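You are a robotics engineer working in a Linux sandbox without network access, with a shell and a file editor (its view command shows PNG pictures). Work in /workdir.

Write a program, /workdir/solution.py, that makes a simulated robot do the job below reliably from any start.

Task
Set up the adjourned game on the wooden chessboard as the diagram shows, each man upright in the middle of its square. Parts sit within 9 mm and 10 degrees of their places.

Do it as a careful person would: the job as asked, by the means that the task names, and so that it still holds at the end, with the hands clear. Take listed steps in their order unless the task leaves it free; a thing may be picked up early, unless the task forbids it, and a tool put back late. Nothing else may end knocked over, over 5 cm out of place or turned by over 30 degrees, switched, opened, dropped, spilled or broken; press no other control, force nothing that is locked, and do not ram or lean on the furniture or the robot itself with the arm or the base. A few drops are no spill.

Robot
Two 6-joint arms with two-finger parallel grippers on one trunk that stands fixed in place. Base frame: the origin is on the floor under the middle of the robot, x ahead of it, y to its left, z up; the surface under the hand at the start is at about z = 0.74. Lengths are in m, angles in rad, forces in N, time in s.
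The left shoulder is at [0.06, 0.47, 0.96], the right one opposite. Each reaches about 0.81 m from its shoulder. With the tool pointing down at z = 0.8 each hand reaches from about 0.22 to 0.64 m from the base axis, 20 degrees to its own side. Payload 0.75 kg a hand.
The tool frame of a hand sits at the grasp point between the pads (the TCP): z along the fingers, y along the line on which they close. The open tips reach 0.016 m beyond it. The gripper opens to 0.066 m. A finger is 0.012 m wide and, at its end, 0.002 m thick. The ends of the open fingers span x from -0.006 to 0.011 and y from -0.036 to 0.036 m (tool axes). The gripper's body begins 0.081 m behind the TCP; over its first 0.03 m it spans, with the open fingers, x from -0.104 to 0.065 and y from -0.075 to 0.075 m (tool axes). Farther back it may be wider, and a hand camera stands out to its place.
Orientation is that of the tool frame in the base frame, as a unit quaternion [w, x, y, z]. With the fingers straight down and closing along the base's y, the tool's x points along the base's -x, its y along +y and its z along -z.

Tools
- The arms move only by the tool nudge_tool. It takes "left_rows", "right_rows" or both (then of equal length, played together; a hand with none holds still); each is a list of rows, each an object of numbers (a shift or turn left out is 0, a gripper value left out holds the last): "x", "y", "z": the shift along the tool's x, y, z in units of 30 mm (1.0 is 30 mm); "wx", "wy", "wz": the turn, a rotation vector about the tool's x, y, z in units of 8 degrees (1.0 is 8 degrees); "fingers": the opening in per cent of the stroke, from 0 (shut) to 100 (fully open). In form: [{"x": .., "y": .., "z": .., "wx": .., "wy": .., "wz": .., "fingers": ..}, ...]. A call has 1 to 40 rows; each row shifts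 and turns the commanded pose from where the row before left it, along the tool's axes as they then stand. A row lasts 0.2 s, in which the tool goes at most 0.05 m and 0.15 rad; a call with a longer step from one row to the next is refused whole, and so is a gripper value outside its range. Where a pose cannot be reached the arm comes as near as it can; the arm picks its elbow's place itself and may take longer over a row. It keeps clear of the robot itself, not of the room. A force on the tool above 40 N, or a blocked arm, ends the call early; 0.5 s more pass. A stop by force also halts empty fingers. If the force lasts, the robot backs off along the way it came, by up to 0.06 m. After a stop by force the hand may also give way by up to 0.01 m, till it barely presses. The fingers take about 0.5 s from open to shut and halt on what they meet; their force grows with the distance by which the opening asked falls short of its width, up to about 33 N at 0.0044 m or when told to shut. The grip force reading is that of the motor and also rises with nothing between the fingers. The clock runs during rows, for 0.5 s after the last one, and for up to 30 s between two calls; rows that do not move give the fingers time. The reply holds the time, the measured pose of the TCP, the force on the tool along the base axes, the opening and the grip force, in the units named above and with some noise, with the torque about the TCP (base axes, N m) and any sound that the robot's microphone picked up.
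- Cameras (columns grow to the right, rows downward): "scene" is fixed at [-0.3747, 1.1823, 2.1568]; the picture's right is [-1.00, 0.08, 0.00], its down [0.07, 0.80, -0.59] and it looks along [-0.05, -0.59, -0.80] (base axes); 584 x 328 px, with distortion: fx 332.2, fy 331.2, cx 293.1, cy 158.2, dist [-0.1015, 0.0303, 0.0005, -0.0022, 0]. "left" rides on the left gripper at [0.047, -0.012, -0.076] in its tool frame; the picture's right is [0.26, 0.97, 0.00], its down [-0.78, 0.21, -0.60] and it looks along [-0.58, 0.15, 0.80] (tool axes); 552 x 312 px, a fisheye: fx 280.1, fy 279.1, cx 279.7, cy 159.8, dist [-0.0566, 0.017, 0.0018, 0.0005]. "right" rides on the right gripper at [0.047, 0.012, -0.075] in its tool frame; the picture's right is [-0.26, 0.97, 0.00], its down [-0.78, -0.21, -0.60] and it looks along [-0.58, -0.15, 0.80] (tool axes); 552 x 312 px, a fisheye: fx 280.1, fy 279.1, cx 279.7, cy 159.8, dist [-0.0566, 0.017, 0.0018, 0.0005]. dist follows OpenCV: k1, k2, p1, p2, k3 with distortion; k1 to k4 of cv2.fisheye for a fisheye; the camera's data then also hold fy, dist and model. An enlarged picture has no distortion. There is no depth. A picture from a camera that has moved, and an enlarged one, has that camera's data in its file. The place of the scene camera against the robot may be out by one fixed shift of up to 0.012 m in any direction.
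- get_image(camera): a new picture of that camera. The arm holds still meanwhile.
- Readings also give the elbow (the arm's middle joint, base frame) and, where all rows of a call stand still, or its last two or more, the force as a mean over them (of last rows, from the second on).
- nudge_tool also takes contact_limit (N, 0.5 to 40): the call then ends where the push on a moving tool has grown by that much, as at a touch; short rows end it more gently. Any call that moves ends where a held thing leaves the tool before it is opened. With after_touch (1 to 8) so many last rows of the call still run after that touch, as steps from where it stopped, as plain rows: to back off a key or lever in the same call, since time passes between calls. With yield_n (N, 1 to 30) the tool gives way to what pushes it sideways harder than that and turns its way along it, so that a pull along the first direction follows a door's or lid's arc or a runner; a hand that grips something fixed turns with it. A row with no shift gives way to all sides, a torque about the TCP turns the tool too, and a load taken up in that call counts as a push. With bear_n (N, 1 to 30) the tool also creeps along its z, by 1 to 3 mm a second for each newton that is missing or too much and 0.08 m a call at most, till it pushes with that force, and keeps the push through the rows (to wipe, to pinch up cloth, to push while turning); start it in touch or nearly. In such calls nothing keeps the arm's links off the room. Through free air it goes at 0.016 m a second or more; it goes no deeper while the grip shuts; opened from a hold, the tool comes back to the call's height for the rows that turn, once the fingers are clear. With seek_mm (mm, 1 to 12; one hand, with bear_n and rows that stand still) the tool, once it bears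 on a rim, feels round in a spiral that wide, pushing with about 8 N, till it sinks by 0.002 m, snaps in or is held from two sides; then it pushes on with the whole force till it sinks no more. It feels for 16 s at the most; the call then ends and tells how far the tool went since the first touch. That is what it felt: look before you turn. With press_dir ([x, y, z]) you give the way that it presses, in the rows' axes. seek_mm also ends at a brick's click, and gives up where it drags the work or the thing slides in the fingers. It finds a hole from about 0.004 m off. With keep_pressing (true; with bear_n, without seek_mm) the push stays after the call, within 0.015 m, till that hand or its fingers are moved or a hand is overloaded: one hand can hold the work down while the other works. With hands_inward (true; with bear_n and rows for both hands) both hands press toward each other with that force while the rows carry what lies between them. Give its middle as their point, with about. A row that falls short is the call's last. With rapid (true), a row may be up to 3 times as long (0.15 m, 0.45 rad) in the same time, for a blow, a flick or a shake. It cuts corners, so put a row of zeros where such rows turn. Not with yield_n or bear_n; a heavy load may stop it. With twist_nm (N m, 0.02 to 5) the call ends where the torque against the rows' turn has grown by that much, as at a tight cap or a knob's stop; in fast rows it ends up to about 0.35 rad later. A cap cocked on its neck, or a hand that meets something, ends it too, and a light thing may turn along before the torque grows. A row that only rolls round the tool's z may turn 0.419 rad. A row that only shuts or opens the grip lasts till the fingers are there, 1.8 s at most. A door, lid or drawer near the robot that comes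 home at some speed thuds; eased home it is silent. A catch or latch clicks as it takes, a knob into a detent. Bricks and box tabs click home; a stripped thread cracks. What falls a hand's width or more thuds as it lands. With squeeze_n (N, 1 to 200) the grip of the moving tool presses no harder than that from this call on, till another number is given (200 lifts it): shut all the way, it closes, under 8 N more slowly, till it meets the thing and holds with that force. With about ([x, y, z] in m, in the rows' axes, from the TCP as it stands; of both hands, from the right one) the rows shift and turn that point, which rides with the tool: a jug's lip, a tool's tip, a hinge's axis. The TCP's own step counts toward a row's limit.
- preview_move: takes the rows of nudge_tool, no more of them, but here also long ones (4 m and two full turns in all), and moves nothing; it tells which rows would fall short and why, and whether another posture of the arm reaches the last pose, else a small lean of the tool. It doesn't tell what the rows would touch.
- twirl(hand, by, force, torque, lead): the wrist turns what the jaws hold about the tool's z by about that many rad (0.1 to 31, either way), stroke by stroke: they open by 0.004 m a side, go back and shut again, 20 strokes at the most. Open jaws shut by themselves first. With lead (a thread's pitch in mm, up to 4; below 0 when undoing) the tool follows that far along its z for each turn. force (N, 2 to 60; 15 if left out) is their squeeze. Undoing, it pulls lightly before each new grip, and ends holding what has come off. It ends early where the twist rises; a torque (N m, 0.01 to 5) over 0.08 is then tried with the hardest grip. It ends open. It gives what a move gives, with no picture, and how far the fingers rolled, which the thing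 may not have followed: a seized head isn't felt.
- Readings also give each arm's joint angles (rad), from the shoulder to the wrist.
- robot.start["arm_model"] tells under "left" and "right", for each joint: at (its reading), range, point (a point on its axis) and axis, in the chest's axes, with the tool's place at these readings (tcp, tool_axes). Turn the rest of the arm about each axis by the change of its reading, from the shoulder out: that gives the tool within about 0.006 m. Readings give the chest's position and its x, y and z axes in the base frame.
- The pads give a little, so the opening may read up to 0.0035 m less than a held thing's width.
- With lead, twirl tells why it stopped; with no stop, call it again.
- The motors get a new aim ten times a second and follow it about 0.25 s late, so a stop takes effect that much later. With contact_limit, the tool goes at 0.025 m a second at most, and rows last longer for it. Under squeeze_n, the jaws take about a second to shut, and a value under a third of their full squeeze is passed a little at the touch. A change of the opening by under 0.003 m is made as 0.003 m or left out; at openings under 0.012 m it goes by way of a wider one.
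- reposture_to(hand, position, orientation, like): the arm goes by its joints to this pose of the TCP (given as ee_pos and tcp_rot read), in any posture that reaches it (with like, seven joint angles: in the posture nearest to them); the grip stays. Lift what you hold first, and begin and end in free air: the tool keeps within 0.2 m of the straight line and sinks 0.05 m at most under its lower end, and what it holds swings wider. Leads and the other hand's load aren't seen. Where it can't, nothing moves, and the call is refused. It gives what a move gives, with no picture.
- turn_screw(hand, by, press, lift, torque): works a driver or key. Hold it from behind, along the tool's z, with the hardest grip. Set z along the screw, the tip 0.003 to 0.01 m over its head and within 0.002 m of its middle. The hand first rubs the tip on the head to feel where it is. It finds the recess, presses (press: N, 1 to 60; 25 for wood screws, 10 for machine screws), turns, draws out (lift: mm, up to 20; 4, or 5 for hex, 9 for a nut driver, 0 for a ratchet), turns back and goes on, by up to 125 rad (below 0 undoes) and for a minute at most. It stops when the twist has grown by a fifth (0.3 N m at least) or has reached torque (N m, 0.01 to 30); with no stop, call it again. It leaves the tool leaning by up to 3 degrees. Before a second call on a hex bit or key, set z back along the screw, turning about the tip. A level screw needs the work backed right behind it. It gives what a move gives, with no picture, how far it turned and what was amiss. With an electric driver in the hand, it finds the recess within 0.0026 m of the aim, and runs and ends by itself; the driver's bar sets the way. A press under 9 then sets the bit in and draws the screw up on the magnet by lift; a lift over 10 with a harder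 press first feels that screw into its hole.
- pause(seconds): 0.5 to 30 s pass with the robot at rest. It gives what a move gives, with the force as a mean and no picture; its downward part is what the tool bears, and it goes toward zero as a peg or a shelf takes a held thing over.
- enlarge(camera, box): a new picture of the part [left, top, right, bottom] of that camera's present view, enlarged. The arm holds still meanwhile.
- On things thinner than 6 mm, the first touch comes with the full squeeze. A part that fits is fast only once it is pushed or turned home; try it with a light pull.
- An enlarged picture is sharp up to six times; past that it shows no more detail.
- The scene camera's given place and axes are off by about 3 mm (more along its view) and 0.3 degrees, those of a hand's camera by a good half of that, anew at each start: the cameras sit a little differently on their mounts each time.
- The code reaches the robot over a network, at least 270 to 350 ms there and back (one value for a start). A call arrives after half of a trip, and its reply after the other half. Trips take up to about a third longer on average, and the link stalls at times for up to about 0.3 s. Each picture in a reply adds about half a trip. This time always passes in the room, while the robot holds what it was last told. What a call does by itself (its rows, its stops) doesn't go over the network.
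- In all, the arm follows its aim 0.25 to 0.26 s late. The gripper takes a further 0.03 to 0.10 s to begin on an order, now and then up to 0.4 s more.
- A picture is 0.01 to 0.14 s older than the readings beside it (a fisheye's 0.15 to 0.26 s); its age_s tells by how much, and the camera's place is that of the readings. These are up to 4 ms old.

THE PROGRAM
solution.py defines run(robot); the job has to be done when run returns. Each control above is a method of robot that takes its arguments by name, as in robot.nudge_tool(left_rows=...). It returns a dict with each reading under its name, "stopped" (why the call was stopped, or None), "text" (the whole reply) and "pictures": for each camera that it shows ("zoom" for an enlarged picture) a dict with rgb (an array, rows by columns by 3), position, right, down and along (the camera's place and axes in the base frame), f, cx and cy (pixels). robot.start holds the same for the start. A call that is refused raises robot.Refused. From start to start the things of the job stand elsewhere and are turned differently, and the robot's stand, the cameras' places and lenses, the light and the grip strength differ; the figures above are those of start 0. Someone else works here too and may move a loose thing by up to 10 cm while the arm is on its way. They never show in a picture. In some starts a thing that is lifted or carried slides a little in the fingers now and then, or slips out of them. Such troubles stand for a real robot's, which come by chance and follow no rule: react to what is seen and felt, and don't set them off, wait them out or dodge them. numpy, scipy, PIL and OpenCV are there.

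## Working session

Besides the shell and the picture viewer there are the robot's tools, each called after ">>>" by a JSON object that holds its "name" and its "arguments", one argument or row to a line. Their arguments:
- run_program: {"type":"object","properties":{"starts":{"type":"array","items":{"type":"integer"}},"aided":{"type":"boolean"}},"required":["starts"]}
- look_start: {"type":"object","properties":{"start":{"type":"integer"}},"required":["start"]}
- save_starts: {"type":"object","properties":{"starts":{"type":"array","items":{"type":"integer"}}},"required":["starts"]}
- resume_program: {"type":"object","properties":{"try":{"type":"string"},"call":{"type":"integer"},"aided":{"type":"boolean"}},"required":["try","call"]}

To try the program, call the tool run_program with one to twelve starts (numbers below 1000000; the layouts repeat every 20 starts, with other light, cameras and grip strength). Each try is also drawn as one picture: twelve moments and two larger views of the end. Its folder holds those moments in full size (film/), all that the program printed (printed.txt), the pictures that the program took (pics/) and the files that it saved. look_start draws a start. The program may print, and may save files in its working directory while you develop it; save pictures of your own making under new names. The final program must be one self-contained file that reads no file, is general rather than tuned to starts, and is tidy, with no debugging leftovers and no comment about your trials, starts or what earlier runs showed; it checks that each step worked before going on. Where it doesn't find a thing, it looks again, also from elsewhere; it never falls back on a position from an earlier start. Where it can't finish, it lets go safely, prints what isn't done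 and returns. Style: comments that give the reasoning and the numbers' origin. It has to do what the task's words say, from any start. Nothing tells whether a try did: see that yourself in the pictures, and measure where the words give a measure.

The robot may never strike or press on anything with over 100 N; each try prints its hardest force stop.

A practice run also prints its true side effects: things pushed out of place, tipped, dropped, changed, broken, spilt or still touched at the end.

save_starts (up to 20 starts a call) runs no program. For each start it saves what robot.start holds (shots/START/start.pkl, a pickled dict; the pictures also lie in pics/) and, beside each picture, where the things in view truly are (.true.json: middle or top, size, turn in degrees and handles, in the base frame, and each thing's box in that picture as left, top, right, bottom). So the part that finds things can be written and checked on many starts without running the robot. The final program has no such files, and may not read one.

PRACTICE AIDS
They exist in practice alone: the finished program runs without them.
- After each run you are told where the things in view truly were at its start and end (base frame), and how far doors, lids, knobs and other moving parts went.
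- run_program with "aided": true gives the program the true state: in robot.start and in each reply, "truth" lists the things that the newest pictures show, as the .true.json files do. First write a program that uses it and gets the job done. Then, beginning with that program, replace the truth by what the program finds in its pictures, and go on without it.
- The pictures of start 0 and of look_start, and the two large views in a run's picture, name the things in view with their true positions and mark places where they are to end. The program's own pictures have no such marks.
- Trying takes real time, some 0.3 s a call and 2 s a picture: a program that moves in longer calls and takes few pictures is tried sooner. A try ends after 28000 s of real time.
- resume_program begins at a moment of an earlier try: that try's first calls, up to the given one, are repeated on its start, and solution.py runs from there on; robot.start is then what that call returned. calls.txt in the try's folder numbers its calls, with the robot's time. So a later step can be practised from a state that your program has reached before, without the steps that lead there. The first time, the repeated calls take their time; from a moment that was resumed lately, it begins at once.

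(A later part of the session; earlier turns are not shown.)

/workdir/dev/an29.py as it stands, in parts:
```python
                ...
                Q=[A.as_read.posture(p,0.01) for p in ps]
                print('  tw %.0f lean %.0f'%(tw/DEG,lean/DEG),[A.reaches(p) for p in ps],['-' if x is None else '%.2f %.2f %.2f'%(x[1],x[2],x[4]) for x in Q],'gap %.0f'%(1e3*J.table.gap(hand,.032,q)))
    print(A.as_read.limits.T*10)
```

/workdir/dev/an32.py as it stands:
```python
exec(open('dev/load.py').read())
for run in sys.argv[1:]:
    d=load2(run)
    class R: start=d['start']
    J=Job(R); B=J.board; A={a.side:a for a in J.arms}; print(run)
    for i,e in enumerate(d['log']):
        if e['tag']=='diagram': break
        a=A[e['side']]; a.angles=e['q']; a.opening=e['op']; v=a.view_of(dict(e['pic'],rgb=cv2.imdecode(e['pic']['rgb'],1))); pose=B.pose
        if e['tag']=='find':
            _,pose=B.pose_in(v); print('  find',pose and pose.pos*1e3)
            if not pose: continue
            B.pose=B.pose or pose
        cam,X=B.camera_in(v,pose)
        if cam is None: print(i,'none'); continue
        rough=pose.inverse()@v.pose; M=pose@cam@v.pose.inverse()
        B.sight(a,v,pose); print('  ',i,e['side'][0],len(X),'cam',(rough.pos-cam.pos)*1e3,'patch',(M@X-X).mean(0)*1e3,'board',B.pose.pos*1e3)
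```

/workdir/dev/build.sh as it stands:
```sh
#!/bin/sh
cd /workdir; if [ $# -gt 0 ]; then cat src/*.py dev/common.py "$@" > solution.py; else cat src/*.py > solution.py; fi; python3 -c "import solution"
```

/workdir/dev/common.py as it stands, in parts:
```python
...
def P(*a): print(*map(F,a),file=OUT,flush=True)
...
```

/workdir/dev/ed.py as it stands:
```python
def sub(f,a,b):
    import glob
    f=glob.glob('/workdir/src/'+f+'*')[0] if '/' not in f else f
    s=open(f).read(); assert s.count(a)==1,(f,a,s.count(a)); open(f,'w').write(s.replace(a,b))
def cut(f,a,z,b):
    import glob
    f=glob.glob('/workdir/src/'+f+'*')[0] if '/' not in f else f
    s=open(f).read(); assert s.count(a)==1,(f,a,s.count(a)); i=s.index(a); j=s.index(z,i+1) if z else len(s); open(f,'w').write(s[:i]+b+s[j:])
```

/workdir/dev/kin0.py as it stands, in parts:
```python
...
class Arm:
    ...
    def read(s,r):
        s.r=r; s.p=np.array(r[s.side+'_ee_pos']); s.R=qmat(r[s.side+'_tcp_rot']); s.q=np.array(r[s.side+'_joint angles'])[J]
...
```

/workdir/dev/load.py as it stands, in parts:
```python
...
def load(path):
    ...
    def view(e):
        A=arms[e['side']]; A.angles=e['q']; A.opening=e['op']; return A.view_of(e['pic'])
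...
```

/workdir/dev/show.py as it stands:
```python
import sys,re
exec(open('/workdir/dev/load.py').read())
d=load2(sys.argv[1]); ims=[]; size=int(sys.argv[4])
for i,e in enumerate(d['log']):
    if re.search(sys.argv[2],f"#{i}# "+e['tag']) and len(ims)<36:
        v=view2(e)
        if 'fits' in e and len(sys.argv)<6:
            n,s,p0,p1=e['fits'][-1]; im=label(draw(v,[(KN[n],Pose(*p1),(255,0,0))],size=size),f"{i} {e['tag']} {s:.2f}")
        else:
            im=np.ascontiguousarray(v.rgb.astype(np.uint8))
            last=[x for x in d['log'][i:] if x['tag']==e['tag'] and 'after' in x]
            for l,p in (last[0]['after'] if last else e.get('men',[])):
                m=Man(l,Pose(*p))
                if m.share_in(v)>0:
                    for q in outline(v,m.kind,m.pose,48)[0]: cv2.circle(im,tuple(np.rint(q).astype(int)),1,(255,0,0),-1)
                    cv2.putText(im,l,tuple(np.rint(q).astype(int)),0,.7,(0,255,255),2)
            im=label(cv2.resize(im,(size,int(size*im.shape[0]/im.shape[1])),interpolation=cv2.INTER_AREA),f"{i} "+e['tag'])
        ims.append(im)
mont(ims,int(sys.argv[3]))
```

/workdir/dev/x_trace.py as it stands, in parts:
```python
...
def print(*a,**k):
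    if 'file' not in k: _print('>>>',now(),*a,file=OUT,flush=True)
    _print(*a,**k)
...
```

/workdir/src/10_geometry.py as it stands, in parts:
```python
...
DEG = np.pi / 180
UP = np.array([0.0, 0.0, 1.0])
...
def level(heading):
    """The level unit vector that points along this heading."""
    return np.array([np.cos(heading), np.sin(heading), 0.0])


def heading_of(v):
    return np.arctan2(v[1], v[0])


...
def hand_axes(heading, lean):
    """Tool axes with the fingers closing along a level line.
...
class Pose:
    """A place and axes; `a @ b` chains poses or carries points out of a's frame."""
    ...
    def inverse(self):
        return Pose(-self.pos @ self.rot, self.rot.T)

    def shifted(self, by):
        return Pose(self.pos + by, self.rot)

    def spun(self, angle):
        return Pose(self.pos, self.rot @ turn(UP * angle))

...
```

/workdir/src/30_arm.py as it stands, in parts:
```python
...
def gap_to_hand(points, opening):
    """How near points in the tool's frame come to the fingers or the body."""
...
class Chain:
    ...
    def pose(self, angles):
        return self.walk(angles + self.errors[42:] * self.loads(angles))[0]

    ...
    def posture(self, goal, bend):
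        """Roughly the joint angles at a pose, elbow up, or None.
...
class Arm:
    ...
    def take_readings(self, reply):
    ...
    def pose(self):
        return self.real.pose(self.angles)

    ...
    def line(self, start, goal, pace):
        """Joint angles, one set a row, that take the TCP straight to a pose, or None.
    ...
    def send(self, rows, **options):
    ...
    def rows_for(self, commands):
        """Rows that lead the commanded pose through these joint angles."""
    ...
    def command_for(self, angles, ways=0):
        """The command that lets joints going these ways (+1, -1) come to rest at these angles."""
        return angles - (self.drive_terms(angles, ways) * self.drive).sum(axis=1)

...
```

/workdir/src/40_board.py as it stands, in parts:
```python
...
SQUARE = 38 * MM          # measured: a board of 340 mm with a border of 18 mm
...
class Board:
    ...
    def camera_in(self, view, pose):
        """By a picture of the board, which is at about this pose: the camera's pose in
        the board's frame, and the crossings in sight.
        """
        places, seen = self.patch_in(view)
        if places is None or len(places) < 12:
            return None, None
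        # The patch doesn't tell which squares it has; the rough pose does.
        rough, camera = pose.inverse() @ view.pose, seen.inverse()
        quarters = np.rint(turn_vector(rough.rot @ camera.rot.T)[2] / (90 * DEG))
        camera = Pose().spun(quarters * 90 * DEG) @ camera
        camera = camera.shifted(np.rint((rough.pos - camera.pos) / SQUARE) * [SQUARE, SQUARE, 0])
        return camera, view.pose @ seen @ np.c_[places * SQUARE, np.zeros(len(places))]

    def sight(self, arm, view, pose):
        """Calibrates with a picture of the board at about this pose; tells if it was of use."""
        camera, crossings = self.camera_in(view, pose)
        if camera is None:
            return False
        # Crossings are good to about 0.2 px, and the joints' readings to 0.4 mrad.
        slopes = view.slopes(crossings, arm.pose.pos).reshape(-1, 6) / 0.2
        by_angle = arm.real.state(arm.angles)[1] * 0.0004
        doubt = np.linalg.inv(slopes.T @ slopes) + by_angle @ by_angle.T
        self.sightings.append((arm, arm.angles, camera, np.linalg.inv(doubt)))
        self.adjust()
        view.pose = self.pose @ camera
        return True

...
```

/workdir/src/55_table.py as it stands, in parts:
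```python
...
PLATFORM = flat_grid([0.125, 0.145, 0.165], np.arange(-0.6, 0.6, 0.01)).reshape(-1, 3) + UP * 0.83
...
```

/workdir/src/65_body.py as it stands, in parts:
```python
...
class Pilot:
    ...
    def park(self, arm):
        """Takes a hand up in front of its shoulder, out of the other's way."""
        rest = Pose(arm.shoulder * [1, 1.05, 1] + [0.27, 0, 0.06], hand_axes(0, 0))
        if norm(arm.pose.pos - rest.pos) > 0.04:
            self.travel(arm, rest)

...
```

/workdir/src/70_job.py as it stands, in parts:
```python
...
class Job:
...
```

```bash
cd /workdir && python3 - <<'E'
exec(open('/workdir/dev/ed.py').read())
cut('40','''        rough, camera = pose.inverse()''','''    def sight(''','''        rough, points = pose.inverse() @ view.pose @ seen, np.c_[places * SQUARE, np.zeros(len(places))]
        patch = Pose().spun(np.rint(heading_of(rough.rot[:, 0]) / (90 * DEG)) * 90 * DEG)
        squares = np.rint((rough @ points - patch @ points).mean(axis=0) / SQUARE)
        return patch.shifted(squares * [SQUARE, SQUARE, 0]) @ seen.inverse(), view.pose @ seen @ points

''')
E
python3 dev/an32.py 015_start17 015_start12 015_start11 015_start16 | grep -E 'start|find| (0|1|9|10|11|18) [lr]'; grep -n -B12 -A3 "can't reach" runs/015_start16/notes.txt | head -24 | cut -c1-170; grep -n -B10 -A4 "STOPPED" runs/015_start11/notes.txt | cut -c1-170
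```

```text
015_start17
  find [ 427.1    7.6  758.1]
   0 r 45 cam [  2.1 -13.5  -5.9] patch [ 0.0 -0.0  0.2] board [430.6  -8.8 749.3]
   1 r 41 cam [-0.5  0.3 -1.0] patch [ 0.1  0.4  1.1] board [426.4  -8.6 750.8]
   9 r 38 cam [-0.2  0.3 -0.1] patch [ 0.3 -0.2  0.2] board [426.1  -9.9 752.9]
  find [416.2 -32.4 762.0]
   10 l 43 cam [ -0.8  19.4 -11.2] patch [-0.0  0.0  0.7] board [423.3  -6.3 751.7]
   11 l 41 cam [-0.1  0.4 -0.9] patch [ 0.1 -0.3  0.9] board [422.3  -5.2 752.2]
   18 l 42 cam [ 0.2 -0.7 -0.0] patch [-0.1  0.6  0.2] board [420.8  -4.4 753.7]
015_start12
  find [422.4 -58.1 751.0]
   0 r 48 cam [ 20.7 -14.5   5.1] patch [ 0.0 -0.0  0.2] board [449.0 -77.3 755.5]
   1 r 45 cam [ 3.2  0.8  0.1] patch [-3.9  1.6  0.6] board [443.9 -68.8 751.8]
  find [453.2 -26.9 741.0]
   9 l 49 cam [-13.1 -32.5   8.6] patch [ 0.0  0.0  0.0] board [441.9 -65.8 753.1]
   10 l 41 cam [-0.4 -0.2  0.6] patch [-0.4 -0.4 -0.7] board [442.3 -66.8 752.9]
   11 l 40 cam [ 0.6  0.2  0.8] patch [ 1.8  0.0 -1.6] board [443.1 -67.6 753.9]
   18 l 36 cam [-0.0 -0.0 -0.2] patch [-0.1  0.0  0.1] board [442.8 -67.5 752.8]
015_start11
  find [ 428.1    8.4  757.9]
   0 r 45 cam [ 24.1 -23.4  -0.7] patch [ 0.1 -0.0  1.1] board [458.0 -22.8 754.7]
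   1 r 42 cam [ 0.1  0.5  0.5] patch [ 0.3 -0.5 -0.2] board [458.2 -20.8 752.1]
   9 r 38 cam [ 0.0 -0.1  0.0] patch [-0.0 -0.0 -0.1] board [459.5 -20.0 750.7]
  find [ 447.6    2.4  749.5]
   10 l 45 cam [ 8.6 -1.2  5.1] patch [ 0.0  0.0  0.1] board [450.8 -11.8 751.1]
   11 l 42 cam [-0.5 -0.2 -0.9] patch [ 0.2  0.0  0.8] board [450.5 -11.1 751.1]
   18 l 43 cam [ 0.0 -0.5 -0.2] patch [-0.3  0.2  0.2] board [450.8 -10.2 751.5]
015_start16
  find [400.2 -31.4 749.2]
   0 r 48 cam [-11.7  13.1   0.8] patch [ 0.0 -0.0 -0.1] board [384.7 -15.6 751.7]
   1 r 41 cam [-0.6 -0.3  0.2] patch [ 0.2  0.3 -0.4] board [384.9 -14.9 754.0]
   9 r 38 cam [-0.1  0.3  0.1] patch [ 0.0 -0.1 -0.0] board [385.2 -14.2 753.2]
  find [375.4 -18.7 746.6]
   10 l 45 cam [ 20.3   5.1   5.0] patch [ 0.0  0.0  0.5] board [393.3 -18.3 753.0]
   11 l 44 cam [-0.1 -0.4  0.4] patch [-0.3 -0.2 -0.3] board [393.5 -18.8 753.2]
   18 l 43 cam [-0.0 -0.1 -0.1] patch [-0.1 -0.0  0.1] board [393.9 -19.2 753.8]
309-survey 4536.1 pic 389 [ 225.3 -208.0 753.7 ] cpu 32  missing pr n 14
310-survey 4591.9 pic 393 [ 225.3 392.0 753.7 ] cpu 8 R:0.68 missing pr n 14
311-survey 4591.9 pic 393 [ 225.3 392.0 753.7 ] cpu 32  missing pr n 14
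312-survey 4650.3 pic 397 [ 395.3 -408.0 753.7 ] cpu 10 k:0.74 p:0.67 b:0.58 n:0.50 missing pr n 14
313-survey 4650.3 pic 397 [ 395.3 -408.0 753.7 ] cpu 34  missing pr n 14
314-survey 4701.6 pic 401 [ 565.3 -408.0 753.7 ] cpu 8  missing pr n 14
315-survey 4701.6 pic 401 [ 565.3 -408.0 753.7 ] cpu 35  missing pr n 14
316-survey 4753.3 pic 405 [ 225.3 -408.0 753.7 ] cpu 8  missing pr n 14
317-survey 4753.3 pic 405 [ 225.3 -408.0 753.7 ] cpu 32  missing pr n 14
318-PLAN 4753.3 white knight right lying effort 13.4 [ 384.0 -13.7 764.2 ] to [ -3.5 3.3 ] tilt 100 lean 0 -3 twist 31 1 cpu 51
319-   locate 406 0.00 [ 0.0 0.0 ] | true-est [ -29.9 42.4 14.3 ] tilt 0 z 0.753
320->>> 4790.6 the white knight is not seen at [ 0.384 -0.014  0.764]; looking again
321:>>> 4792.4 the right arm can't reach [ 0.578 -0.202  0.886]
322-PLAN 4792.4 white knight right lying effort 13.4 [ 384.0 -13.7 764.2 ] to [ -3.5 3.3 ] tilt 100 lean 0 -3 twist 31 1 cpu 54
323->>> 4792.4 the right arm has no clear way to [ 0.384 -0.004  0.835]; looking again
324:>>> 4823.5 the right arm can't reach [ 0.578 -0.201  0.886]
325-PLAN 4823.5 white knight right lying effort 13.4 [ 384.0 -13.7 764.2 ] to [ -3.5 3.3 ] tilt 100 lean 0 -3 twist 31 1 cpu 58
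326->>> 4823.5 the right arm has no clear way to [ 0.384 -0.004  0.835]; looking again
327:>>> 4854.7 the right arm can't reach [ 0.578 -0.201  0.885]
328-PLAN 4854.7 white pawn right  effort 1.0 [ 473.9 -61.7 753.7 ] to [ -1.5 -3.5 ] tilt 0 lean 20 20 twist 0 3 cpu 1
329->>> 4854.7 the right arm has no clear way to [ 0.459 -0.077  0.85 ]; looking again
330:>>> 4857.8 the right arm can't reach [ 0.578 -0.201  0.887]
331-PLAN 4857.8 white pawn right  effort 1.0 [ 473.9 -61.7 753.7 ] to [ -1.5 -3.5 ] tilt 0 lean 20 20 twist 0 3 cpu 1
332->>> 4857.8 the right arm has no clear way to [ 0.459 -0.077  0.85 ]; looking again
176-PLAN 2149.2 black queen right  effort 4.0 [ 601.8 -32.2 751.5 ] to [ 2.5 1.5 ] tilt 0 lean 40 40 twist -24 17 cpu 0
177-   locate 220 0.07 [ -0.7 -2.1 ] | true-est [ -34.2 40.3 0.0 ] tilt 0 z 0.753
178->>> 2155.6 the black queen is not seen at [ 0.602 -0.032  0.751]; looking again
179-survey 2167.6 pic 224 [ 570.1 -40.4 751.5 ] cpu 8  missing pbqQnr n 10
180-survey 2167.6 pic 224 [ 570.1 -40.4 751.5 ] cpu 0  missing pbqQnr n 10
181-survey 2182.7 pic 228 [ 488.1 -43.3 751.5 ] cpu 6 p:0.53 Q:0.53 n:0.52 q:0.46 r:0.42 missing b n 15
182-survey 2182.7 pic 228 [ 488.1 -43.3 751.5 ] cpu 11  missing b n 15
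183->>> 2226.8 the wooden board was not found
184->>> 2253.3 the wooden board was not found
185->>> 2279.6 the wooden board was not found
186:STOPPED 2294.1 stopped in row 2 (right hand): the force on the tool passed its limit at 40 N (the readings are from after the stop); the commanded pose is now the mea
187->>> 2294.1 the right arm was stopped: stopped in row 2 (right hand): the force on the tool passed its limit at 40 N (the readings are from after the stop); the comman
188-PLAN 2298.0 black queen right  effort 4.5 [ 565.6 -101.1 751.5 ] to [ 2.5 1.5 ] tilt 0 lean 35 35 twist 24 -13 cpu 0
189-   locate 282 0.13 [ 0.3 0.1 ] | true-est [ 2.6 108.8 0.0 ] tilt 0 z 0.753
190->>> 2304.5 the black queen is not seen at [ 0.566 -0.101  0.751]; looking again
```

```bash
cd /workdir && head -3 runs/015_start11/notes.txt | cut -c1-100; python3 - <<'E'
import pickle,numpy as np
np.set_printoptions(precision=2,suppress=True,linewidth=200)
for s,a,b in((11,2270,2306),(11,2640,2800),(16,4780,4800)):
    d=pickle.load(open(f'/workdir/runs/015_start{s}/log.pkl','rb')); print(s)
    for c in [c for c in d['calls'] if a<c['t']<b and 'goal' in c and c['side']=='right'][-6:]: print(c['t'],c['tag'],'q0',c['q0'],'goal',c['goal'],'q',c['q'],c['force'])
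E
python3 dev/show.py 015_start11 '#(229|230|231|232|233|234)#' 3 500 full
```

```text
cal right 39.0 9 [ 423.5 19.8 750.8 ] mount [ -3.5 0.8 2.8 ] 9
cal left 79.3 9 [ 432.6 -2.9 751.5 ] mount [ -0.7 2.2 0.7 ] 9
diagram 92.0 4 Bb3 Kg1 Ng5 Pa4 Pf2 Ph3 Qd4 Re1 bb7 kg8 nd7 pa6 pf7 pg6 qc7 rf8
11
2288.5 find q0 [0.74 1.12 0.29 0.09 1.55 0.67] goal [ 0.38  0.14  1.46  0.24  1.42 -0.93] q [0.73 1.11 0.3  0.09 1.54 0.67] [-24.6, -21.6, 11.6]
2290.2 find q0 [0.73 1.11 0.3  0.09 1.54 0.67] goal [0.79 0.01 1.63 0.09 1.31 0.05] q [0.73 1.13 0.34 0.09 1.51 0.67] [-14.1, -13.2, 8.6]
2292.2 find q0 [0.73 1.13 0.34 0.09 1.52 0.67] goal [ 1.    0.19  1.39 -0.01  1.4   0.65] q [0.73 1.12 0.33 0.09 1.52 0.68] [-25.9, -23.9, 10.3]
2294.1 find q0 [0.73 1.11 0.33 0.09 1.52 0.68] goal [ 0.57  0.09  1.53  0.18  1.35 -0.5 ] q [0.73 1.11 0.3  0.09 1.54 0.68] [-7.1, -6.5, 0.7]
2298.0 find q0 [0.73 1.11 0.3  0.09 1.54 0.68] goal [0.86 0.09 1.52 0.09 1.33 0.04] q [ 0.9  -0.06  1.7   0.03  1.22  0.07] [0.1, 0.9, -1.5]
2302.3 pick black queen q0 [ 0.9  -0.06  1.7   0.04  1.22  0.08] goal [ 0.55  0.65  1.38  0.61  0.61 -0.85] q [ 0.54  0.73  1.27  0.59  0.69 -0.8 ] [4.5, 3.5, -0.8]
11
2709.4 survey321 q0 [-0.12  0.33  1.74  0.28  1.12 -1.58] goal [0.26 1.   0.47 0.01 1.65 1.51] q [ 0.29  1.15  0.26 -0.01  1.81  1.37] [-9.4, -2.5, 4.8]
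2711.7 survey321 q0 [ 0.29  1.15  0.26 -0.01  1.81  1.37] goal [0.18 0.6  1.21 0.05 1.24 0.57] q [ 0.26  1.18  0.22 -0.01  1.88  1.1 ] [-2.9, -0.2, 6.2]
2713.5 survey321 q0 [ 0.26  1.18  0.22 -0.01  1.89  1.1 ] goal [ 0.01  0.59  1.23  0.14  1.23 -0.49] q [ 0.26  1.15  0.26 -0.01  1.88  1.1 ] [-12.6, -3.3, 7.2]
2715.4 survey321 q0 [ 0.26  1.15  0.26 -0.01  1.87  1.1 ] goal [-0.08  0.94  0.58  0.18  1.59 -1.44] q [ 0.26  1.17  0.22 -0.01  1.89  1.11] [-4.2, -1.5, 9.1]
2747.0 survey325 q0 [ 0.26  1.18  0.22 -0.01  1.89  1.11] goal [-0.01 -0.29  2.    0.1   1.41 -0.02] q [ 0.26  1.16  0.24 -0.01  1.89  1.12] [-10.9, -3.5, 9.3]
2755.2 survey325 q0 [ 0.26  1.2   0.22 -0.01  1.89  1.12] goal [-0.01 -0.29  2.    0.1   1.41 -0.02] q [ 0.26  1.23  0.2  -0.01  1.9   1.13] [-1.7, -0.3, 2.6]
16
4788.6 pick white knight q0 [ 0.13 -0.7   2.7  -0.03  1.11 -0.58] goal [ 0.94  0.92  0.86 -0.05  1.37 -0.55] q [ 0.47  1.23  0.26 -0.09  1.78 -0.34] [-3.9, -2.5, 1.0]
```

View /workdir/out/a.png

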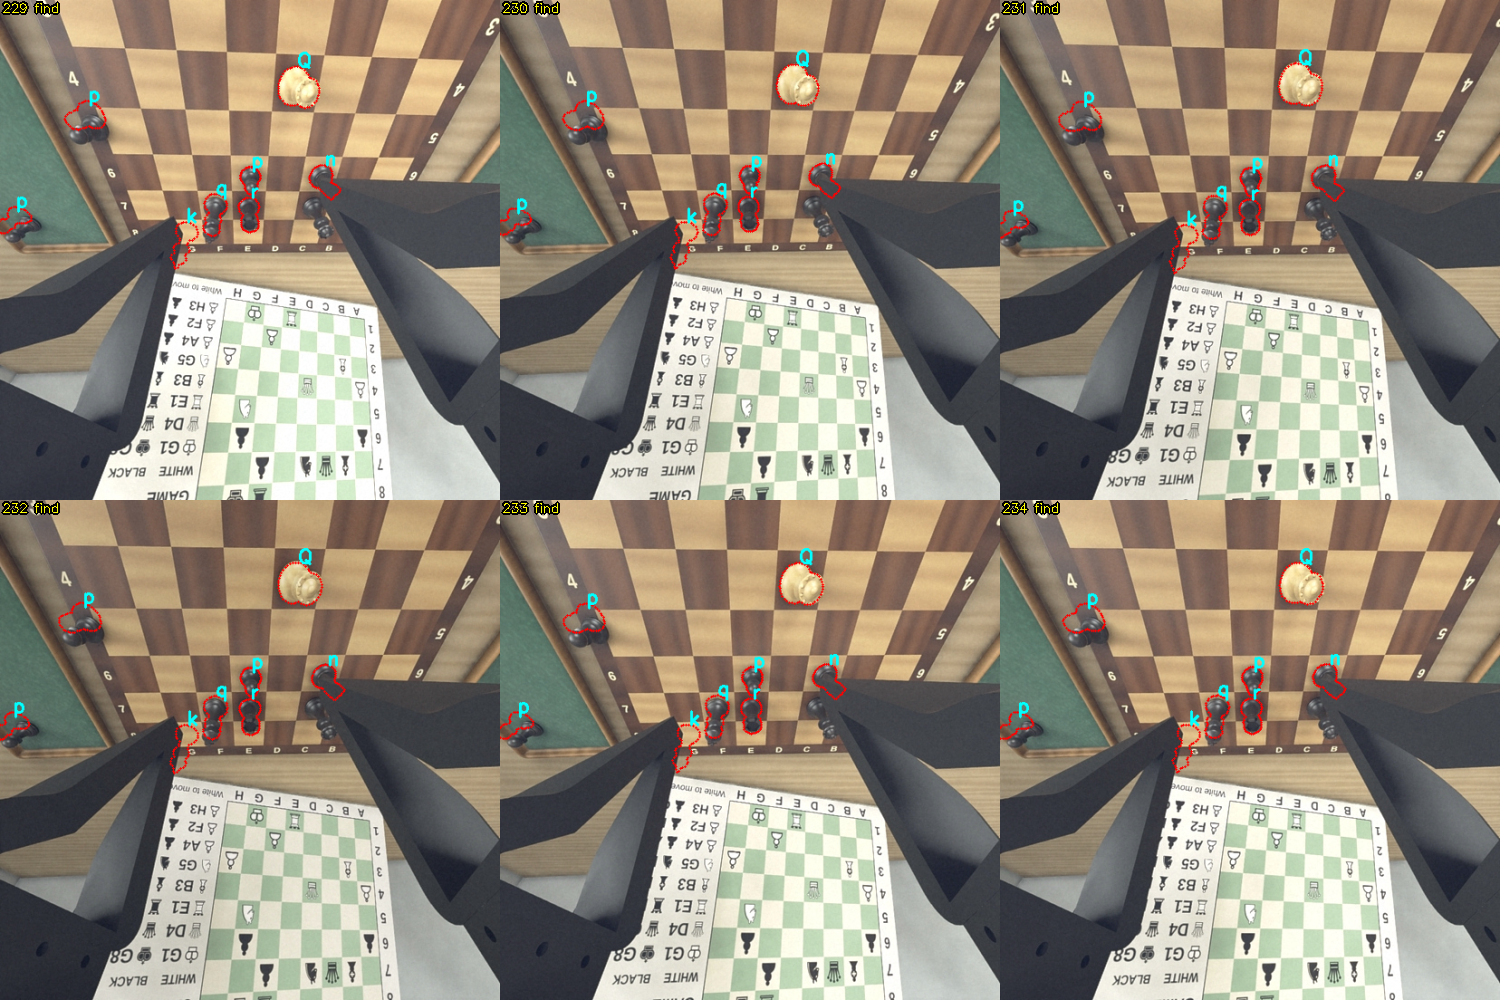

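```bash
cd /workdir && python3 - <<'E'
import pickle,numpy as np,re,glob
np.set_printoptions(precision=2,suppress=True,linewidth=200)
for r in sorted(glob.glob('runs/01[2-5]_*')):
    d=pickle.load(open(r+'/log.pkl','rb')); C=[c for c in d['calls'] if 'goal' in c and not c['stopped']]
    e=np.array([abs(c['q']-c['goal']).max() for c in C]); print(r,len(C),np.sort(e)[-5:])
    if '015' in r:
      for i in np.flatnonzero(e>.07)[:9]:
        c=C[i]; ex=[l for l in c['text'].split('\n') if not re.match('(t:|left|right|chest|truth)',l)]
        print('  ',c['t'],c['side'][0],c['tag'][:6],'goal',c['goal'],'err',c['q']-c['goal'],c['force'][2],'sag',c['drive'][1:3,1]*100,'fr',c['drive'][1:3,2],ex)
E
```

```text
runs/012_start0 265 [0.04 0.04 0.04 0.04 0.04]
runs/012_start10 284 [0.03 0.03 0.03 0.04 0.04]
runs/012_start14 311 [0.03 0.03 0.03 0.04 0.04]
runs/012_start2 245 [0.02 0.02 0.02 0.02 0.03]
runs/012_start3 217 [0.01 0.01 0.02 0.02 0.02]
runs/012_start4 229 [0.02 0.02 0.02 0.02 0.03]
runs/012_start5 242 [0.01 0.01 0.01 0.02 0.02]
runs/012_start7 252 [0.02 0.02 0.02 0.06 0.07]
runs/014_start10 392 [0.04 0.04 0.04 0.05 0.11]
runs/014_start6 232 [0.03 0.03 0.03 0.03 0.04]
runs/014_start8 237 [0.03 0.03 0.04 0.04 0.04]
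runs/014_start9 207 [0.02 0.02 0.02 0.03 0.03]
runs/015_start11 448 [2.14 2.55 2.55 2.72 2.76]
   322.2 r set bl goal [ 0.81  0.88  0.85 -0.1   1.09  0.61] err [-0.04 -0.1   0.19  0.08 -0.04 -0.24] 0.2 sag [ 3.76 -8.87] fr [1.   0.73] []
   515.4 r set bl goal [ 0.96  0.72  1.08  0.1   1.33 -0.09] err [-0.48 -0.25  0.45  0.   -0.19  0.05] -2.5 sag [ 3.98 -8.05] fr [0.99 0.78] []
   575.0 r set bl goal [ 0.96  0.72  1.07  0.09  1.33 -0.09] err [-0.21 -0.16  0.3  -0.   -0.1   0.02] -0.4 sag [ 4.   -7.53] fr [0.99 0.82] []
   1846.0 l set wh goal [ 0.89  0.81  0.87 -0.01  1.3   0.17] err [-0.17 -0.33  0.59 -0.01 -0.19  0.01] 0.2 sag [ 3.03 -3.62] fr [0.96 0.6 ] []
   2119.4 r survey goal [ 0.72  0.98  0.5   0.18  1.63 -1.44] err [-0.    0.06 -0.11  0.01  0.06  0.01] 0.3 sag [  3.63 -12.22] fr [0.93 0.37] []
   2164.1 r survey goal [0.81 1.05 0.36 0.05 1.63 0.54] err [-0.    0.08 -0.15  0.    0.08  0.01] -2.0 sag [  3.82 -11.32] fr [0.9  0.27] []
   2165.9 r survey goal [ 0.67  1.02  0.43  0.14  1.6  -0.47] err [ 0.14  0.07 -0.17 -0.08  0.08  0.97] -0.4 sag [  3.99 -10.72] fr [0.94 0.42] []
   2167.6 r survey goal [ 0.47  0.76  0.99  0.42  1.21 -1.11] err [ 0.34  0.31 -0.67 -0.36  0.44  1.66] -1.4 sag [  4.11 -11.32] fr [1.04 0.85] []
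   2177.6 r survey goal [ 1.17  1.2   0.13 -0.26  1.78  1.62] err [-0.36 -0.1   0.11  0.31 -0.08 -1.06] -0.8 sag [  4.12 -12.17] fr [1.09 0.92] []
runs/015_start12 1841 [0.05 0.13 0.47 0.48 1.68]
   173.6 r set bl goal [0.81 0.89 0.83 0.07 1.08 0.05] err [-0.24 -0.75  1.37 -0.51 -0.3   1.68] -2.2 sag [2.04 1.85] fr [1.16 1.47] []
   3481.5 r set bl goal [ 0.84  0.9   0.8  -0.05  1.11  0.38] err [-0.16 -0.26  0.47 -0.04 -0.13  0.09] 0.7 sag [2.38 1.66] fr [1.06 1.15] []
   4528.8 l set bl goal [ 0.68  0.73  1.09 -0.02  1.22 -0.36] err [ 0.12 -0.03  0.06 -0.02 -0.02  0.13] 0.4 sag [2.69 0.8 ] fr [0.93 0.77] []
   6683.1 r set bl goal [1.04 0.73 1.02 0.07 1.22 0.03] err [-0.27 -0.27  0.48  0.   -0.13 -0.03] 0.1 sag [2.26 3.  ] fr [1.04 1.14] []
runs/015_start16 810 [1.61 1.95 2.01 2.01 2.15]
   181.3 l set wh goal [ 0.92  0.83  0.96 -0.18  1.11  0.72] err [-0.26 -0.51  0.89 -0.18 -0.19  0.75] -2.6 sag [2.53 2.52] fr [0.96 0.39] []
   233.1 l set wh goal [ 0.92  0.83  0.95 -0.18  1.11  0.72] err [-0.27 -0.53  0.92 -0.18 -0.23  0.66] -2.5 sag [2.46 2.93] fr [0.95 0.48] []
   406.4 r set bl goal [ 1.04  0.71  1.12 -0.04  1.32  0.  ] err [-0.16 -0.12  0.22 -0.   -0.06 -0.01] 1.7 sag [3.39 0.15] fr [1.04 0.77] []
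   862.6 r survey goal [ 0.81 -0.85  2.77 -0.12  1.18  0.93] err [ 0.06  0.29 -0.12 -0.03 -0.08  0.59] -0.5 sag [-1.83 -3.94] fr [0.95 0.91] []
   866.6 r survey goal [-0.13 -0.86  2.77  0.03  1.18 -0.93] err [ 0.79  0.26 -0.1  -0.12 -0.09  1.95] 0.5 sag [-5.28 -5.33] fr [0.69 0.68] []
   874.0 r survey goal [-0.24 -0.45  2.56  0.05  1.06 -1.94] err [ 0.33 -0.24  0.14 -0.06  0.03  1.3 ] -0.4 sag [-5.   -7.35] fr [0.77 0.88] []
   908.0 r survey goal [-0.1  -0.28  2.   -0.05  1.42 -0.09] err [-0.17 -0.2   0.17 -0.01  0.04  0.51] -2.0 sag [-6.07 -3.83] fr [0.8 1.1] []
   916.3 r survey goal [-0.1  -0.28  2.   -0.05  1.42 -0.09] err [-0.14 -0.12  0.11 -0.01  0.02  0.32] -1.1 sag [-6.51 -2.28] fr [0.81 1.19] []
   922.3 r survey goal [-0.1  -0.28  2.   -0.05  1.42 -0.09] err [-0.1  -0.07  0.07 -0.01  0.01  0.22] -0.5 sag [-6.7  -1.55] fr [0.82 1.23] []
runs/015_start17 641 [2.04 2.04 2.07 2.08 2.48]
   290.0 l survey goal [ 0.89  1.24 -0.02 -0.03  1.77  0.85] err [-0.   -0.2   0.42 -0.   -0.21  0.01] 1.1 sag [ 2.52 -7.88] fr [1.3  2.11] []
   301.8 l find goal [-0.04 -0.28  2.01  0.04  1.38 -0.08] err [-0.02 -0.02  0.08  0.03 -0.04 -0.03] -0.9 sag [ 3.19 -8.33] fr [1.3  1.83] []
   341.2 l set wh goal [ 0.77  1.03  0.6   0.04  0.94 -0.07] err [-0.01 -0.18  0.31 -0.17 -0.12  0.33] -2.3 sag [ 2.76 -7.44] fr [1.18 1.64] []
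   487.8 r set wh goal [0.77 0.98 0.73 0.03 0.79 0.02] err [-0.   -0.1   0.19 -0.23 -0.07  0.38] -1.0 sag [ 2.82 -1.04] fr [0.98 1.02] []
   572.2 r set wh goal [0.77 0.97 0.75 0.04 0.78 0.02] err [ 0.   -0.1   0.18 -0.23 -0.06  0.39] -2.4 sag [ 3.17 -1.49] fr [1.03 1.07] []
   614.1 r survey goal [ 0.95  1.24  0.05 -0.28  1.63  1.03] err [ 0.   -0.08  0.19 -0.   -0.08  0.02] -1.7 sag [ 3.14 -1.73] fr [1.1  1.24] []
   723.6 l survey goal [-0.04 -0.28  2.01  0.04  1.38 -0.08] err [-0.03 -0.03  0.08  0.04 -0.04 -0.05] -1.6 sag [  3.07 -10.27] fr [1.12 1.33] []
   808.5 r set bl goal [ 0.71  0.98  0.66 -0.04  1.13  0.23] err [-0.22 -0.51  0.94 -0.19 -0.32  0.53] 1.0 sag [ 3.74 -2.9 ] fr [1.04 1.01] []
   1360.5 l pick w goal [ 0.84  1.14  0.63 -0.41  1.    0.96] err [ 0.01  0.04 -0.08  0.02  0.04 -0.02] -0.5 sag [  3.88 -17.07] fr [1.02 1.04] []
```

```bash
cd /workdir && cat > dev/x_prev.py <<'E'
def run(robot):
    J=Job(robot); A=J.arms[1]
    def sh(t): P(t,A.as_read.pose(A.angles).pos*1e3,A.angles*10)
    def rows(goal): return A.rows_for([A.command_for(q) for q in A.line(A.angles,goal,.035)])
    J.pilot.park(A); sh('park'); home=A.pose
    for r,z,lean in ((.3,.9,0),(.2,.9,0),(.15,1.0,0),(.1,1.0,0),(.25,.85,40),(.22,.85,30),(.25,.8,20),(.2,.8,-15),(.2,.8,0),(.3,.8,50),(.2,1,20)):
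      for h in (0,.8):
        g=Pose(np.r_[(A.shoulder+r*level(h))[:2],z],hand_axes(h,lean*DEG)); q=A.real.posture(g,.15)
        if q is None: continue
        t=time.time(); R=robot.preview_move(right_rows=rows(g)); P(r,z,lean,h,q*10,'gap %.0f'%(1e3*gap_to_hand(g.inverse()@PLATFORM,.03)),'%.1f'%(time.time()-t),{k:v for k,v in R.items() if k!='text'} if r==.3 else '',R['text'][:330])
    # short of reach: out by 0.4 m and back
    A.send([{'x':-1.2}]*12); sh('out'); R=A.send([{'x':1.2}]*6); sh('half'); P(R['text'][:200]); A.send([{'x':1.2}]*3); sh('3/4')
    for dz in (0,0,.03):
        g=home.shifted(UP*dz); x,y,z,w=Rotation.from_matrix(g.rot).as_quat()
        R=robot.reposture_to(hand='right',position=g.pos.tolist(),orientation=[w,x,y,z],like=np.insert(A.angles,2,0).tolist()); A.take_readings(R); P(g.pos*1e3,R['t'],R['stopped']); sh('repost')
        A.send([{}]); sh('idle')
E
dev/build.sh dev/x_prev.py; python3 - <<'E'
import pickle,numpy as np,glob
for r in sorted(glob.glob('/workdir/runs/01[24]_*')):
    d=pickle.load(open(r+'/log.pkl','rb')); q=np.array([c['goal'] for c in d['calls'] if 'goal' in c]); print(r[-8:],q[:,2].max().round(2),q[:,2].min().round(2),q[:,1].min().round(2),end=' | ')
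E
```

```text
2_start0 2.49 0.62 -0.28 | _start10 2.17 0.52 -0.29 | _start14 2.34 0.67 -0.28 | 2_start2 2.39 0.7 -0.28 | 2_start3 2.47 0.66 -0.28 | 2_start4 2.36 0.61 -0.28 | 2_start5 2.52 0.67 -0.28 | 2_start7 2.32 0.51 -0.28 | _start10 2.26 0.5 -0.28 | 4_start6 2.38 0.51 -0.28 | 4_start8 2.62 0.57 -0.28 | 4_start9 2.5 0.54 -0.31 | 
```

>>> {"name": "run_program", "arguments": {
  "starts": [0],
  "aided": true
}}

```text
start 0: the program crashed; ended at 2 s after 1 calls; force stops 0; side effects: none; picture: runs/016_start0/film.png
truly, at the start (base frame, m): wooden chessboard middle [0.362, -0.104, 0.746], turned -91.0 degrees; white wooden king middle [0.313, 0.168, 0.778], turned -108.0 degrees; white wooden queen middle [0.363, 0.225, 0.774], turned 113.0 degrees; white wooden rook middle [0.307, 0.219, 0.765], turned -75.0 degrees; white wooden bishop middle [0.425, 0.219, 0.77], turned -144.0 degrees; white wooden knight middle [0.422, 0.169, 0.767], turned 37.0 degrees; white wooden pawn middle [0.368, 0.167, 0.762], turned 116.0 degrees; white wooden pawn middle [0.478, 0.167, 0.762], turned -140.0 degrees; black wooden king middle [0.283, -0.4, 0.778], turned -176.0 degrees; black wooden queen middle [0.391, -0.399, 0.774], turned 15.0 degrees; black wooden rook middle [0.449, -0.346, 0.765], turned -126.0 degrees; black wooden bishop middle [0.339, -0.347, 0.77], turned -133.0 degrees; black wooden knight middle [0.389, -0.35, 0.767], turned 88.0 degrees; black wooden pawn middle [0.334, -0.404, 0.762], turned -89.0 degrees; black wooden pawn middle [0.445, -0.4, 0.762], turned -151.0 degrees; black wooden pawn middle [0.278, -0.351, 0.762], turned 170.0 degrees
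truly, at the end (base frame, m): wooden chessboard middle [0.362, -0.104, 0.746], turned -91.0 degrees; white wooden king middle [0.313, 0.168, 0.778], turned -108.0 degrees; white wooden queen middle [0.363, 0.225, 0.774], turned 113.0 degrees; white wooden rook middle [0.307, 0.219, 0.765], turned -75.0 degrees; white wooden bishop middle [0.425, 0.219, 0.77], turned -144.0 degrees; white wooden knight middle [0.422, 0.169, 0.767], turned 37.0 degrees; white wooden pawn middle [0.368, 0.167, 0.762], turned 116.0 degrees; white wooden pawn middle [0.478, 0.167, 0.762], turned -140.0 degrees; black wooden king middle [0.283, -0.4, 0.778], turned -176.0 degrees; black wooden queen middle [0.391, -0.399, 0.774], turned 15.0 degrees; black wooden rook middle [0.449, -0.346, 0.765], turned -126.0 degrees; black wooden bishop middle [0.339, -0.347, 0.77], turned -133.0 degrees; black wooden knight middle [0.389, -0.35, 0.767], turned 88.0 degrees; black wooden pawn middle [0.334, -0.404, 0.762], turned -89.0 degrees; black wooden pawn middle [0.445, -0.4, 0.762], turned -151.0 degrees; black wooden pawn middle [0.278, -0.351, 0.762], turned 170.0 degrees
Traceback (most recent call last):
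  File "solution.py", line 1861, in run
    J.pilot.park(A); sh('park'); home=A.pose
    ~~~~~~~~~~~~^^^
  File "solution.py", line 1480, in park
    self.travel(arm, rest)
    ~~~~~~~~~~~^^^^^^^^^^^
  File "solution.py", line 1474, in travel
    arm.follow(*legs)
    ~~~~~~~~~~^^^^^^^
  File "solution.py", line 1855, in _f
    CALLS[-1].update(q0=q0,goal=full[-1],last=full[-1]-full[-2],q=s.angles,drive=s.drive.copy(),miss=s.pose@PAD-s.real.pose(full[-1])@PAD)
    ~~~~~^^^^
IndexError: list index out of range
```

```bash
cd /workdir && cat $(ls -d runs/* | tail -1)/notes.txt
```

```text
(no output)
```

```bash
cd /workdir && sed -i 's/J=Job(robot)/J=Job(Rb(robot))/' dev/x_prev.py && dev/build.sh dev/x_prev.py
```

```text
(no output)
```

>>> {"name": "run_program", "arguments": {
  "starts": [0],
  "aided": true
}}

```text
start 0: the program ran to its end; ended at 22 s after 24 calls; force stops 0; side effects: none; picture: runs/017_start0/film.png
truly, at the start (base frame, m): wooden chessboard middle [0.362, -0.104, 0.746], turned -91.0 degrees; white wooden king middle [0.313, 0.168, 0.778], turned -108.0 degrees; white wooden queen middle [0.363, 0.225, 0.774], turned 113.0 degrees; white wooden rook middle [0.307, 0.219, 0.765], turned -75.0 degrees; white wooden bishop middle [0.425, 0.219, 0.77], turned -144.0 degrees; white wooden knight middle [0.422, 0.169, 0.767], turned 37.0 degrees; white wooden pawn middle [0.368, 0.167, 0.762], turned 116.0 degrees; white wooden pawn middle [0.478, 0.167, 0.762], turned -140.0 degrees; black wooden king middle [0.283, -0.4, 0.778], turned -176.0 degrees; black wooden queen middle [0.391, -0.399, 0.774], turned 15.0 degrees; black wooden rook middle [0.449, -0.346, 0.765], turned -126.0 degrees; black wooden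 bishop middle [0.339, -0.347, 0.77], turned -133.0 degrees; black wooden knight middle [0.389, -0.35, 0.767], turned 88.0 degrees; black wooden pawn middle [0.334, -0.404, 0.762], turned -89.0 degrees; black wooden pawn middle [0.445, -0.4, 0.762], turned -151.0 degrees; black wooden pawn middle [0.278, -0.351, 0.762], turned 170.0 degrees
truly, at the end (base frame, m): wooden chessboard middle [0.362, -0.104, 0.746], turned -91.0 degrees; white wooden king middle [0.313, 0.168, 0.778], turned -108.0 degrees; white wooden queen middle [0.363, 0.225, 0.774], turned 113.0 degrees; white wooden rook middle [0.307, 0.219, 0.765], turned -75.0 degrees; white wooden bishop middle [0.425, 0.219, 0.77], turned -144.0 degrees; white wooden knight middle [0.422, 0.169, 0.767], turned 37.0 degrees; white wooden pawn middle [0.368, 0.167, 0.762], turned 116.0 degrees; white wooden pawn middle [0.478, 0.167, 0.762], turned -140.0 degrees; black wooden king middle [0.283, -0.4, 0.778], turned -176.0 degrees; black wooden queen middle [0.391, -0.399, 0.774], turned 15.0 degrees; black wooden rook middle [0.449, -0.346, 0.765], turned -126.0 degrees; black wooden bishop middle [0.339, -0.347, 0.77], turned -133.0 degrees; black wooden knight middle [0.389, -0.35, 0.767], turned 88.0 degrees; black wooden pawn middle [0.334, -0.404, 0.762], turned -89.0 degrees; black wooden pawn middle [0.445, -0.4, 0.762], turned -151.0 degrees; black wooden pawn middle [0.278, -0.351, 0.762], turned 170.0 degrees
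```

```bash
cd /workdir && cut -c1-420 $(ls -d runs/* | tail -1)/notes.txt
```

```text
park [ 331.6 -494.5 1026.3 ] [ -1.0 -2.9 19.9 0.1 14.3 -1.0 ]
0.3 0.9 0 0 [ -0.0 -0.4 21.8 -0.0 10.0 -0.0 ] gap 194 0.3 {'stopped': None, 'every row is in reach': '', 'truth': [{'name': 'wooden chessboard', 'centre': [0.362, -0.104, 0.746], 'size': [0.34, 0.34, 0.013], 'yaw': -91.0, 'tilt': 0, 'foot_top_z': [0.74, 0.753]}, {'name': 'white wooden king', 'centre': [0.313, 0.168, 0.778], 'size': [0.027, 0.027, 0.066], 'yaw': -108.0, 'tilt': 0, 'foot_top_z': [0.745, 0.811]}, {'name
0.3 0.9 0 0.8 [ 8.0 -0.4 21.8 -0.0 10.0 -0.0 ] gap 101 0.4 {'stopped': None, 'every row is in reach': '', 'truth': [{'name': 'wooden chessboard', 'centre': [0.362, -0.104, 0.746], 'size': [0.34, 0.34, 0.013], 'yaw': -91.0, 'tilt': 0, 'foot_top_z': [0.74, 0.753]}, {'name': 'white wooden king', 'centre': [0.313, 0.168, 0.778], 'size': [0.027, 0.027, 0.066], 'yaw': -108.0, 'tilt': 0, 'foot_top_z': [0.745, 0.811]}, {'nam
0.2 0.9 0 0 [ -0.0 -3.7 25.1 -0.0 10.0 -0.0 ] gap 102 0.3  every row is in reach
0.2 0.9 0 0.8 [ 8.0 -3.7 25.1 -0.0 10.0 -0.0 ] gap 56 0.4  every row is in reach
0.15 1.0 0 0 [ -0.0 -7.0 23.7 -0.0 14.8 -0.0 ] gap 158 0.4  every row is in reach
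0.15 1.0 0 0.8 [ 8.0 -7.0 23.7 -0.0 14.8 -0.0 ] gap 154 0.4  every row is in reach
0.1 1.0 0 0 [ -0.0 -9.1 24.5 -0.0 16.0 -0.0 ] gap 154 0.3  every row is in reach
0.1 1.0 0 0.8 [ 8.0 -9.1 24.5 -0.0 16.0 -0.0 ] gap 154 0.3  every row is in reach
0.2 0.8 -15 0 [ -0.0 1.3 24.7 -0.0 8.0 -0.0 ] gap 84 0.9  every row is in reach
0.2 0.8 -15 0.8 [ 8.0 1.3 24.7 -0.0 8.0 -0.0 ] gap 4 0.4  right hand would fall short: row 9 (row 9: the arm would meet the robot's body; short by 0.03 m and 0.105 rad; no clear posture reaches the last pose from here)
0.2 0.8 0 0 [ -0.0 -0.2 26.5 -0.0 5.1 -0.0 ] gap 59 0.3  every row is in reach
0.2 0.8 0 0.8 [ 8.0 -0.2 26.5 -0.0 5.1 -0.0 ] gap 0 0.5  right hand would fall short: row 9 (row 9: the arm would meet the robot's body; short by 0.034 m and 0.105 rad; no clear posture reaches the last pose from here)
0.2 1 20 0 [ -0.0 -7.7 24.4 -0.0 11.3 -0.0 ] gap 178 0.3  every row is in reach
0.2 1 20 0.8 [ 8.0 -7.7 24.4 -0.0 11.3 -0.0 ] gap 154 0.3  every row is in reach
out [ 605.1 -493.5 1019.6 ] [ -0.5 8.9 2.8 0.1 19.8 -0.4 ]
half [ 388.2 -490.1 1023.5 ] [ -0.7 -1.0 18.1 0.1 14.2 -0.7 ]
t: 13.0
left_ee_pos: [0.352, 0.0156, 0.9949]
left_tcp_rot: [-0.01, 0.003, 1.0, 0.011]
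left_contact_force: [-3.2, 4.1, -2.9]
left_torque: [-0.09, -0.05, 0.01]
left_opening: 0.066
left_grip_force: 0.0
l
3/4 [ 281.0 -492.9 1026.8 ] [ -1.1 -4.6 21.3 0.1 14.5 -1.1 ]
[ 331.6 -494.5 1026.3 ] 15.8 None
repost [ 326.0 -495.9 1019.9 ] [ -1.0 -2.9 20.1 0.1 14.2 -1.0 ]
idle [ 326.6 -495.7 1020.0 ] [ -1.0 -2.9 20.1 0.1 14.2 -1.0 ]
[ 331.6 -494.5 1026.3 ] 18.0 None
repost [ 326.8 -495.7 1020.1 ] [ -1.0 -2.9 20.1 0.1 14.2 -1.0 ]
idle [ 327.0 -495.7 1020.3 ] [ -1.0 -2.9 20.1 0.1 14.2 -1.0 ]
[ 331.6 -494.5 1056.3 ] 20.3 None
repost [ 328.7 -495.6 1047.3 ] [ -1.0 -2.9 19.2 0.1 15.2 -1.0 ]
idle [ 328.8 -495.5 1048.3 ] [ -1.0 -2.9 19.1 0.1 15.2 -1.0 ]
```

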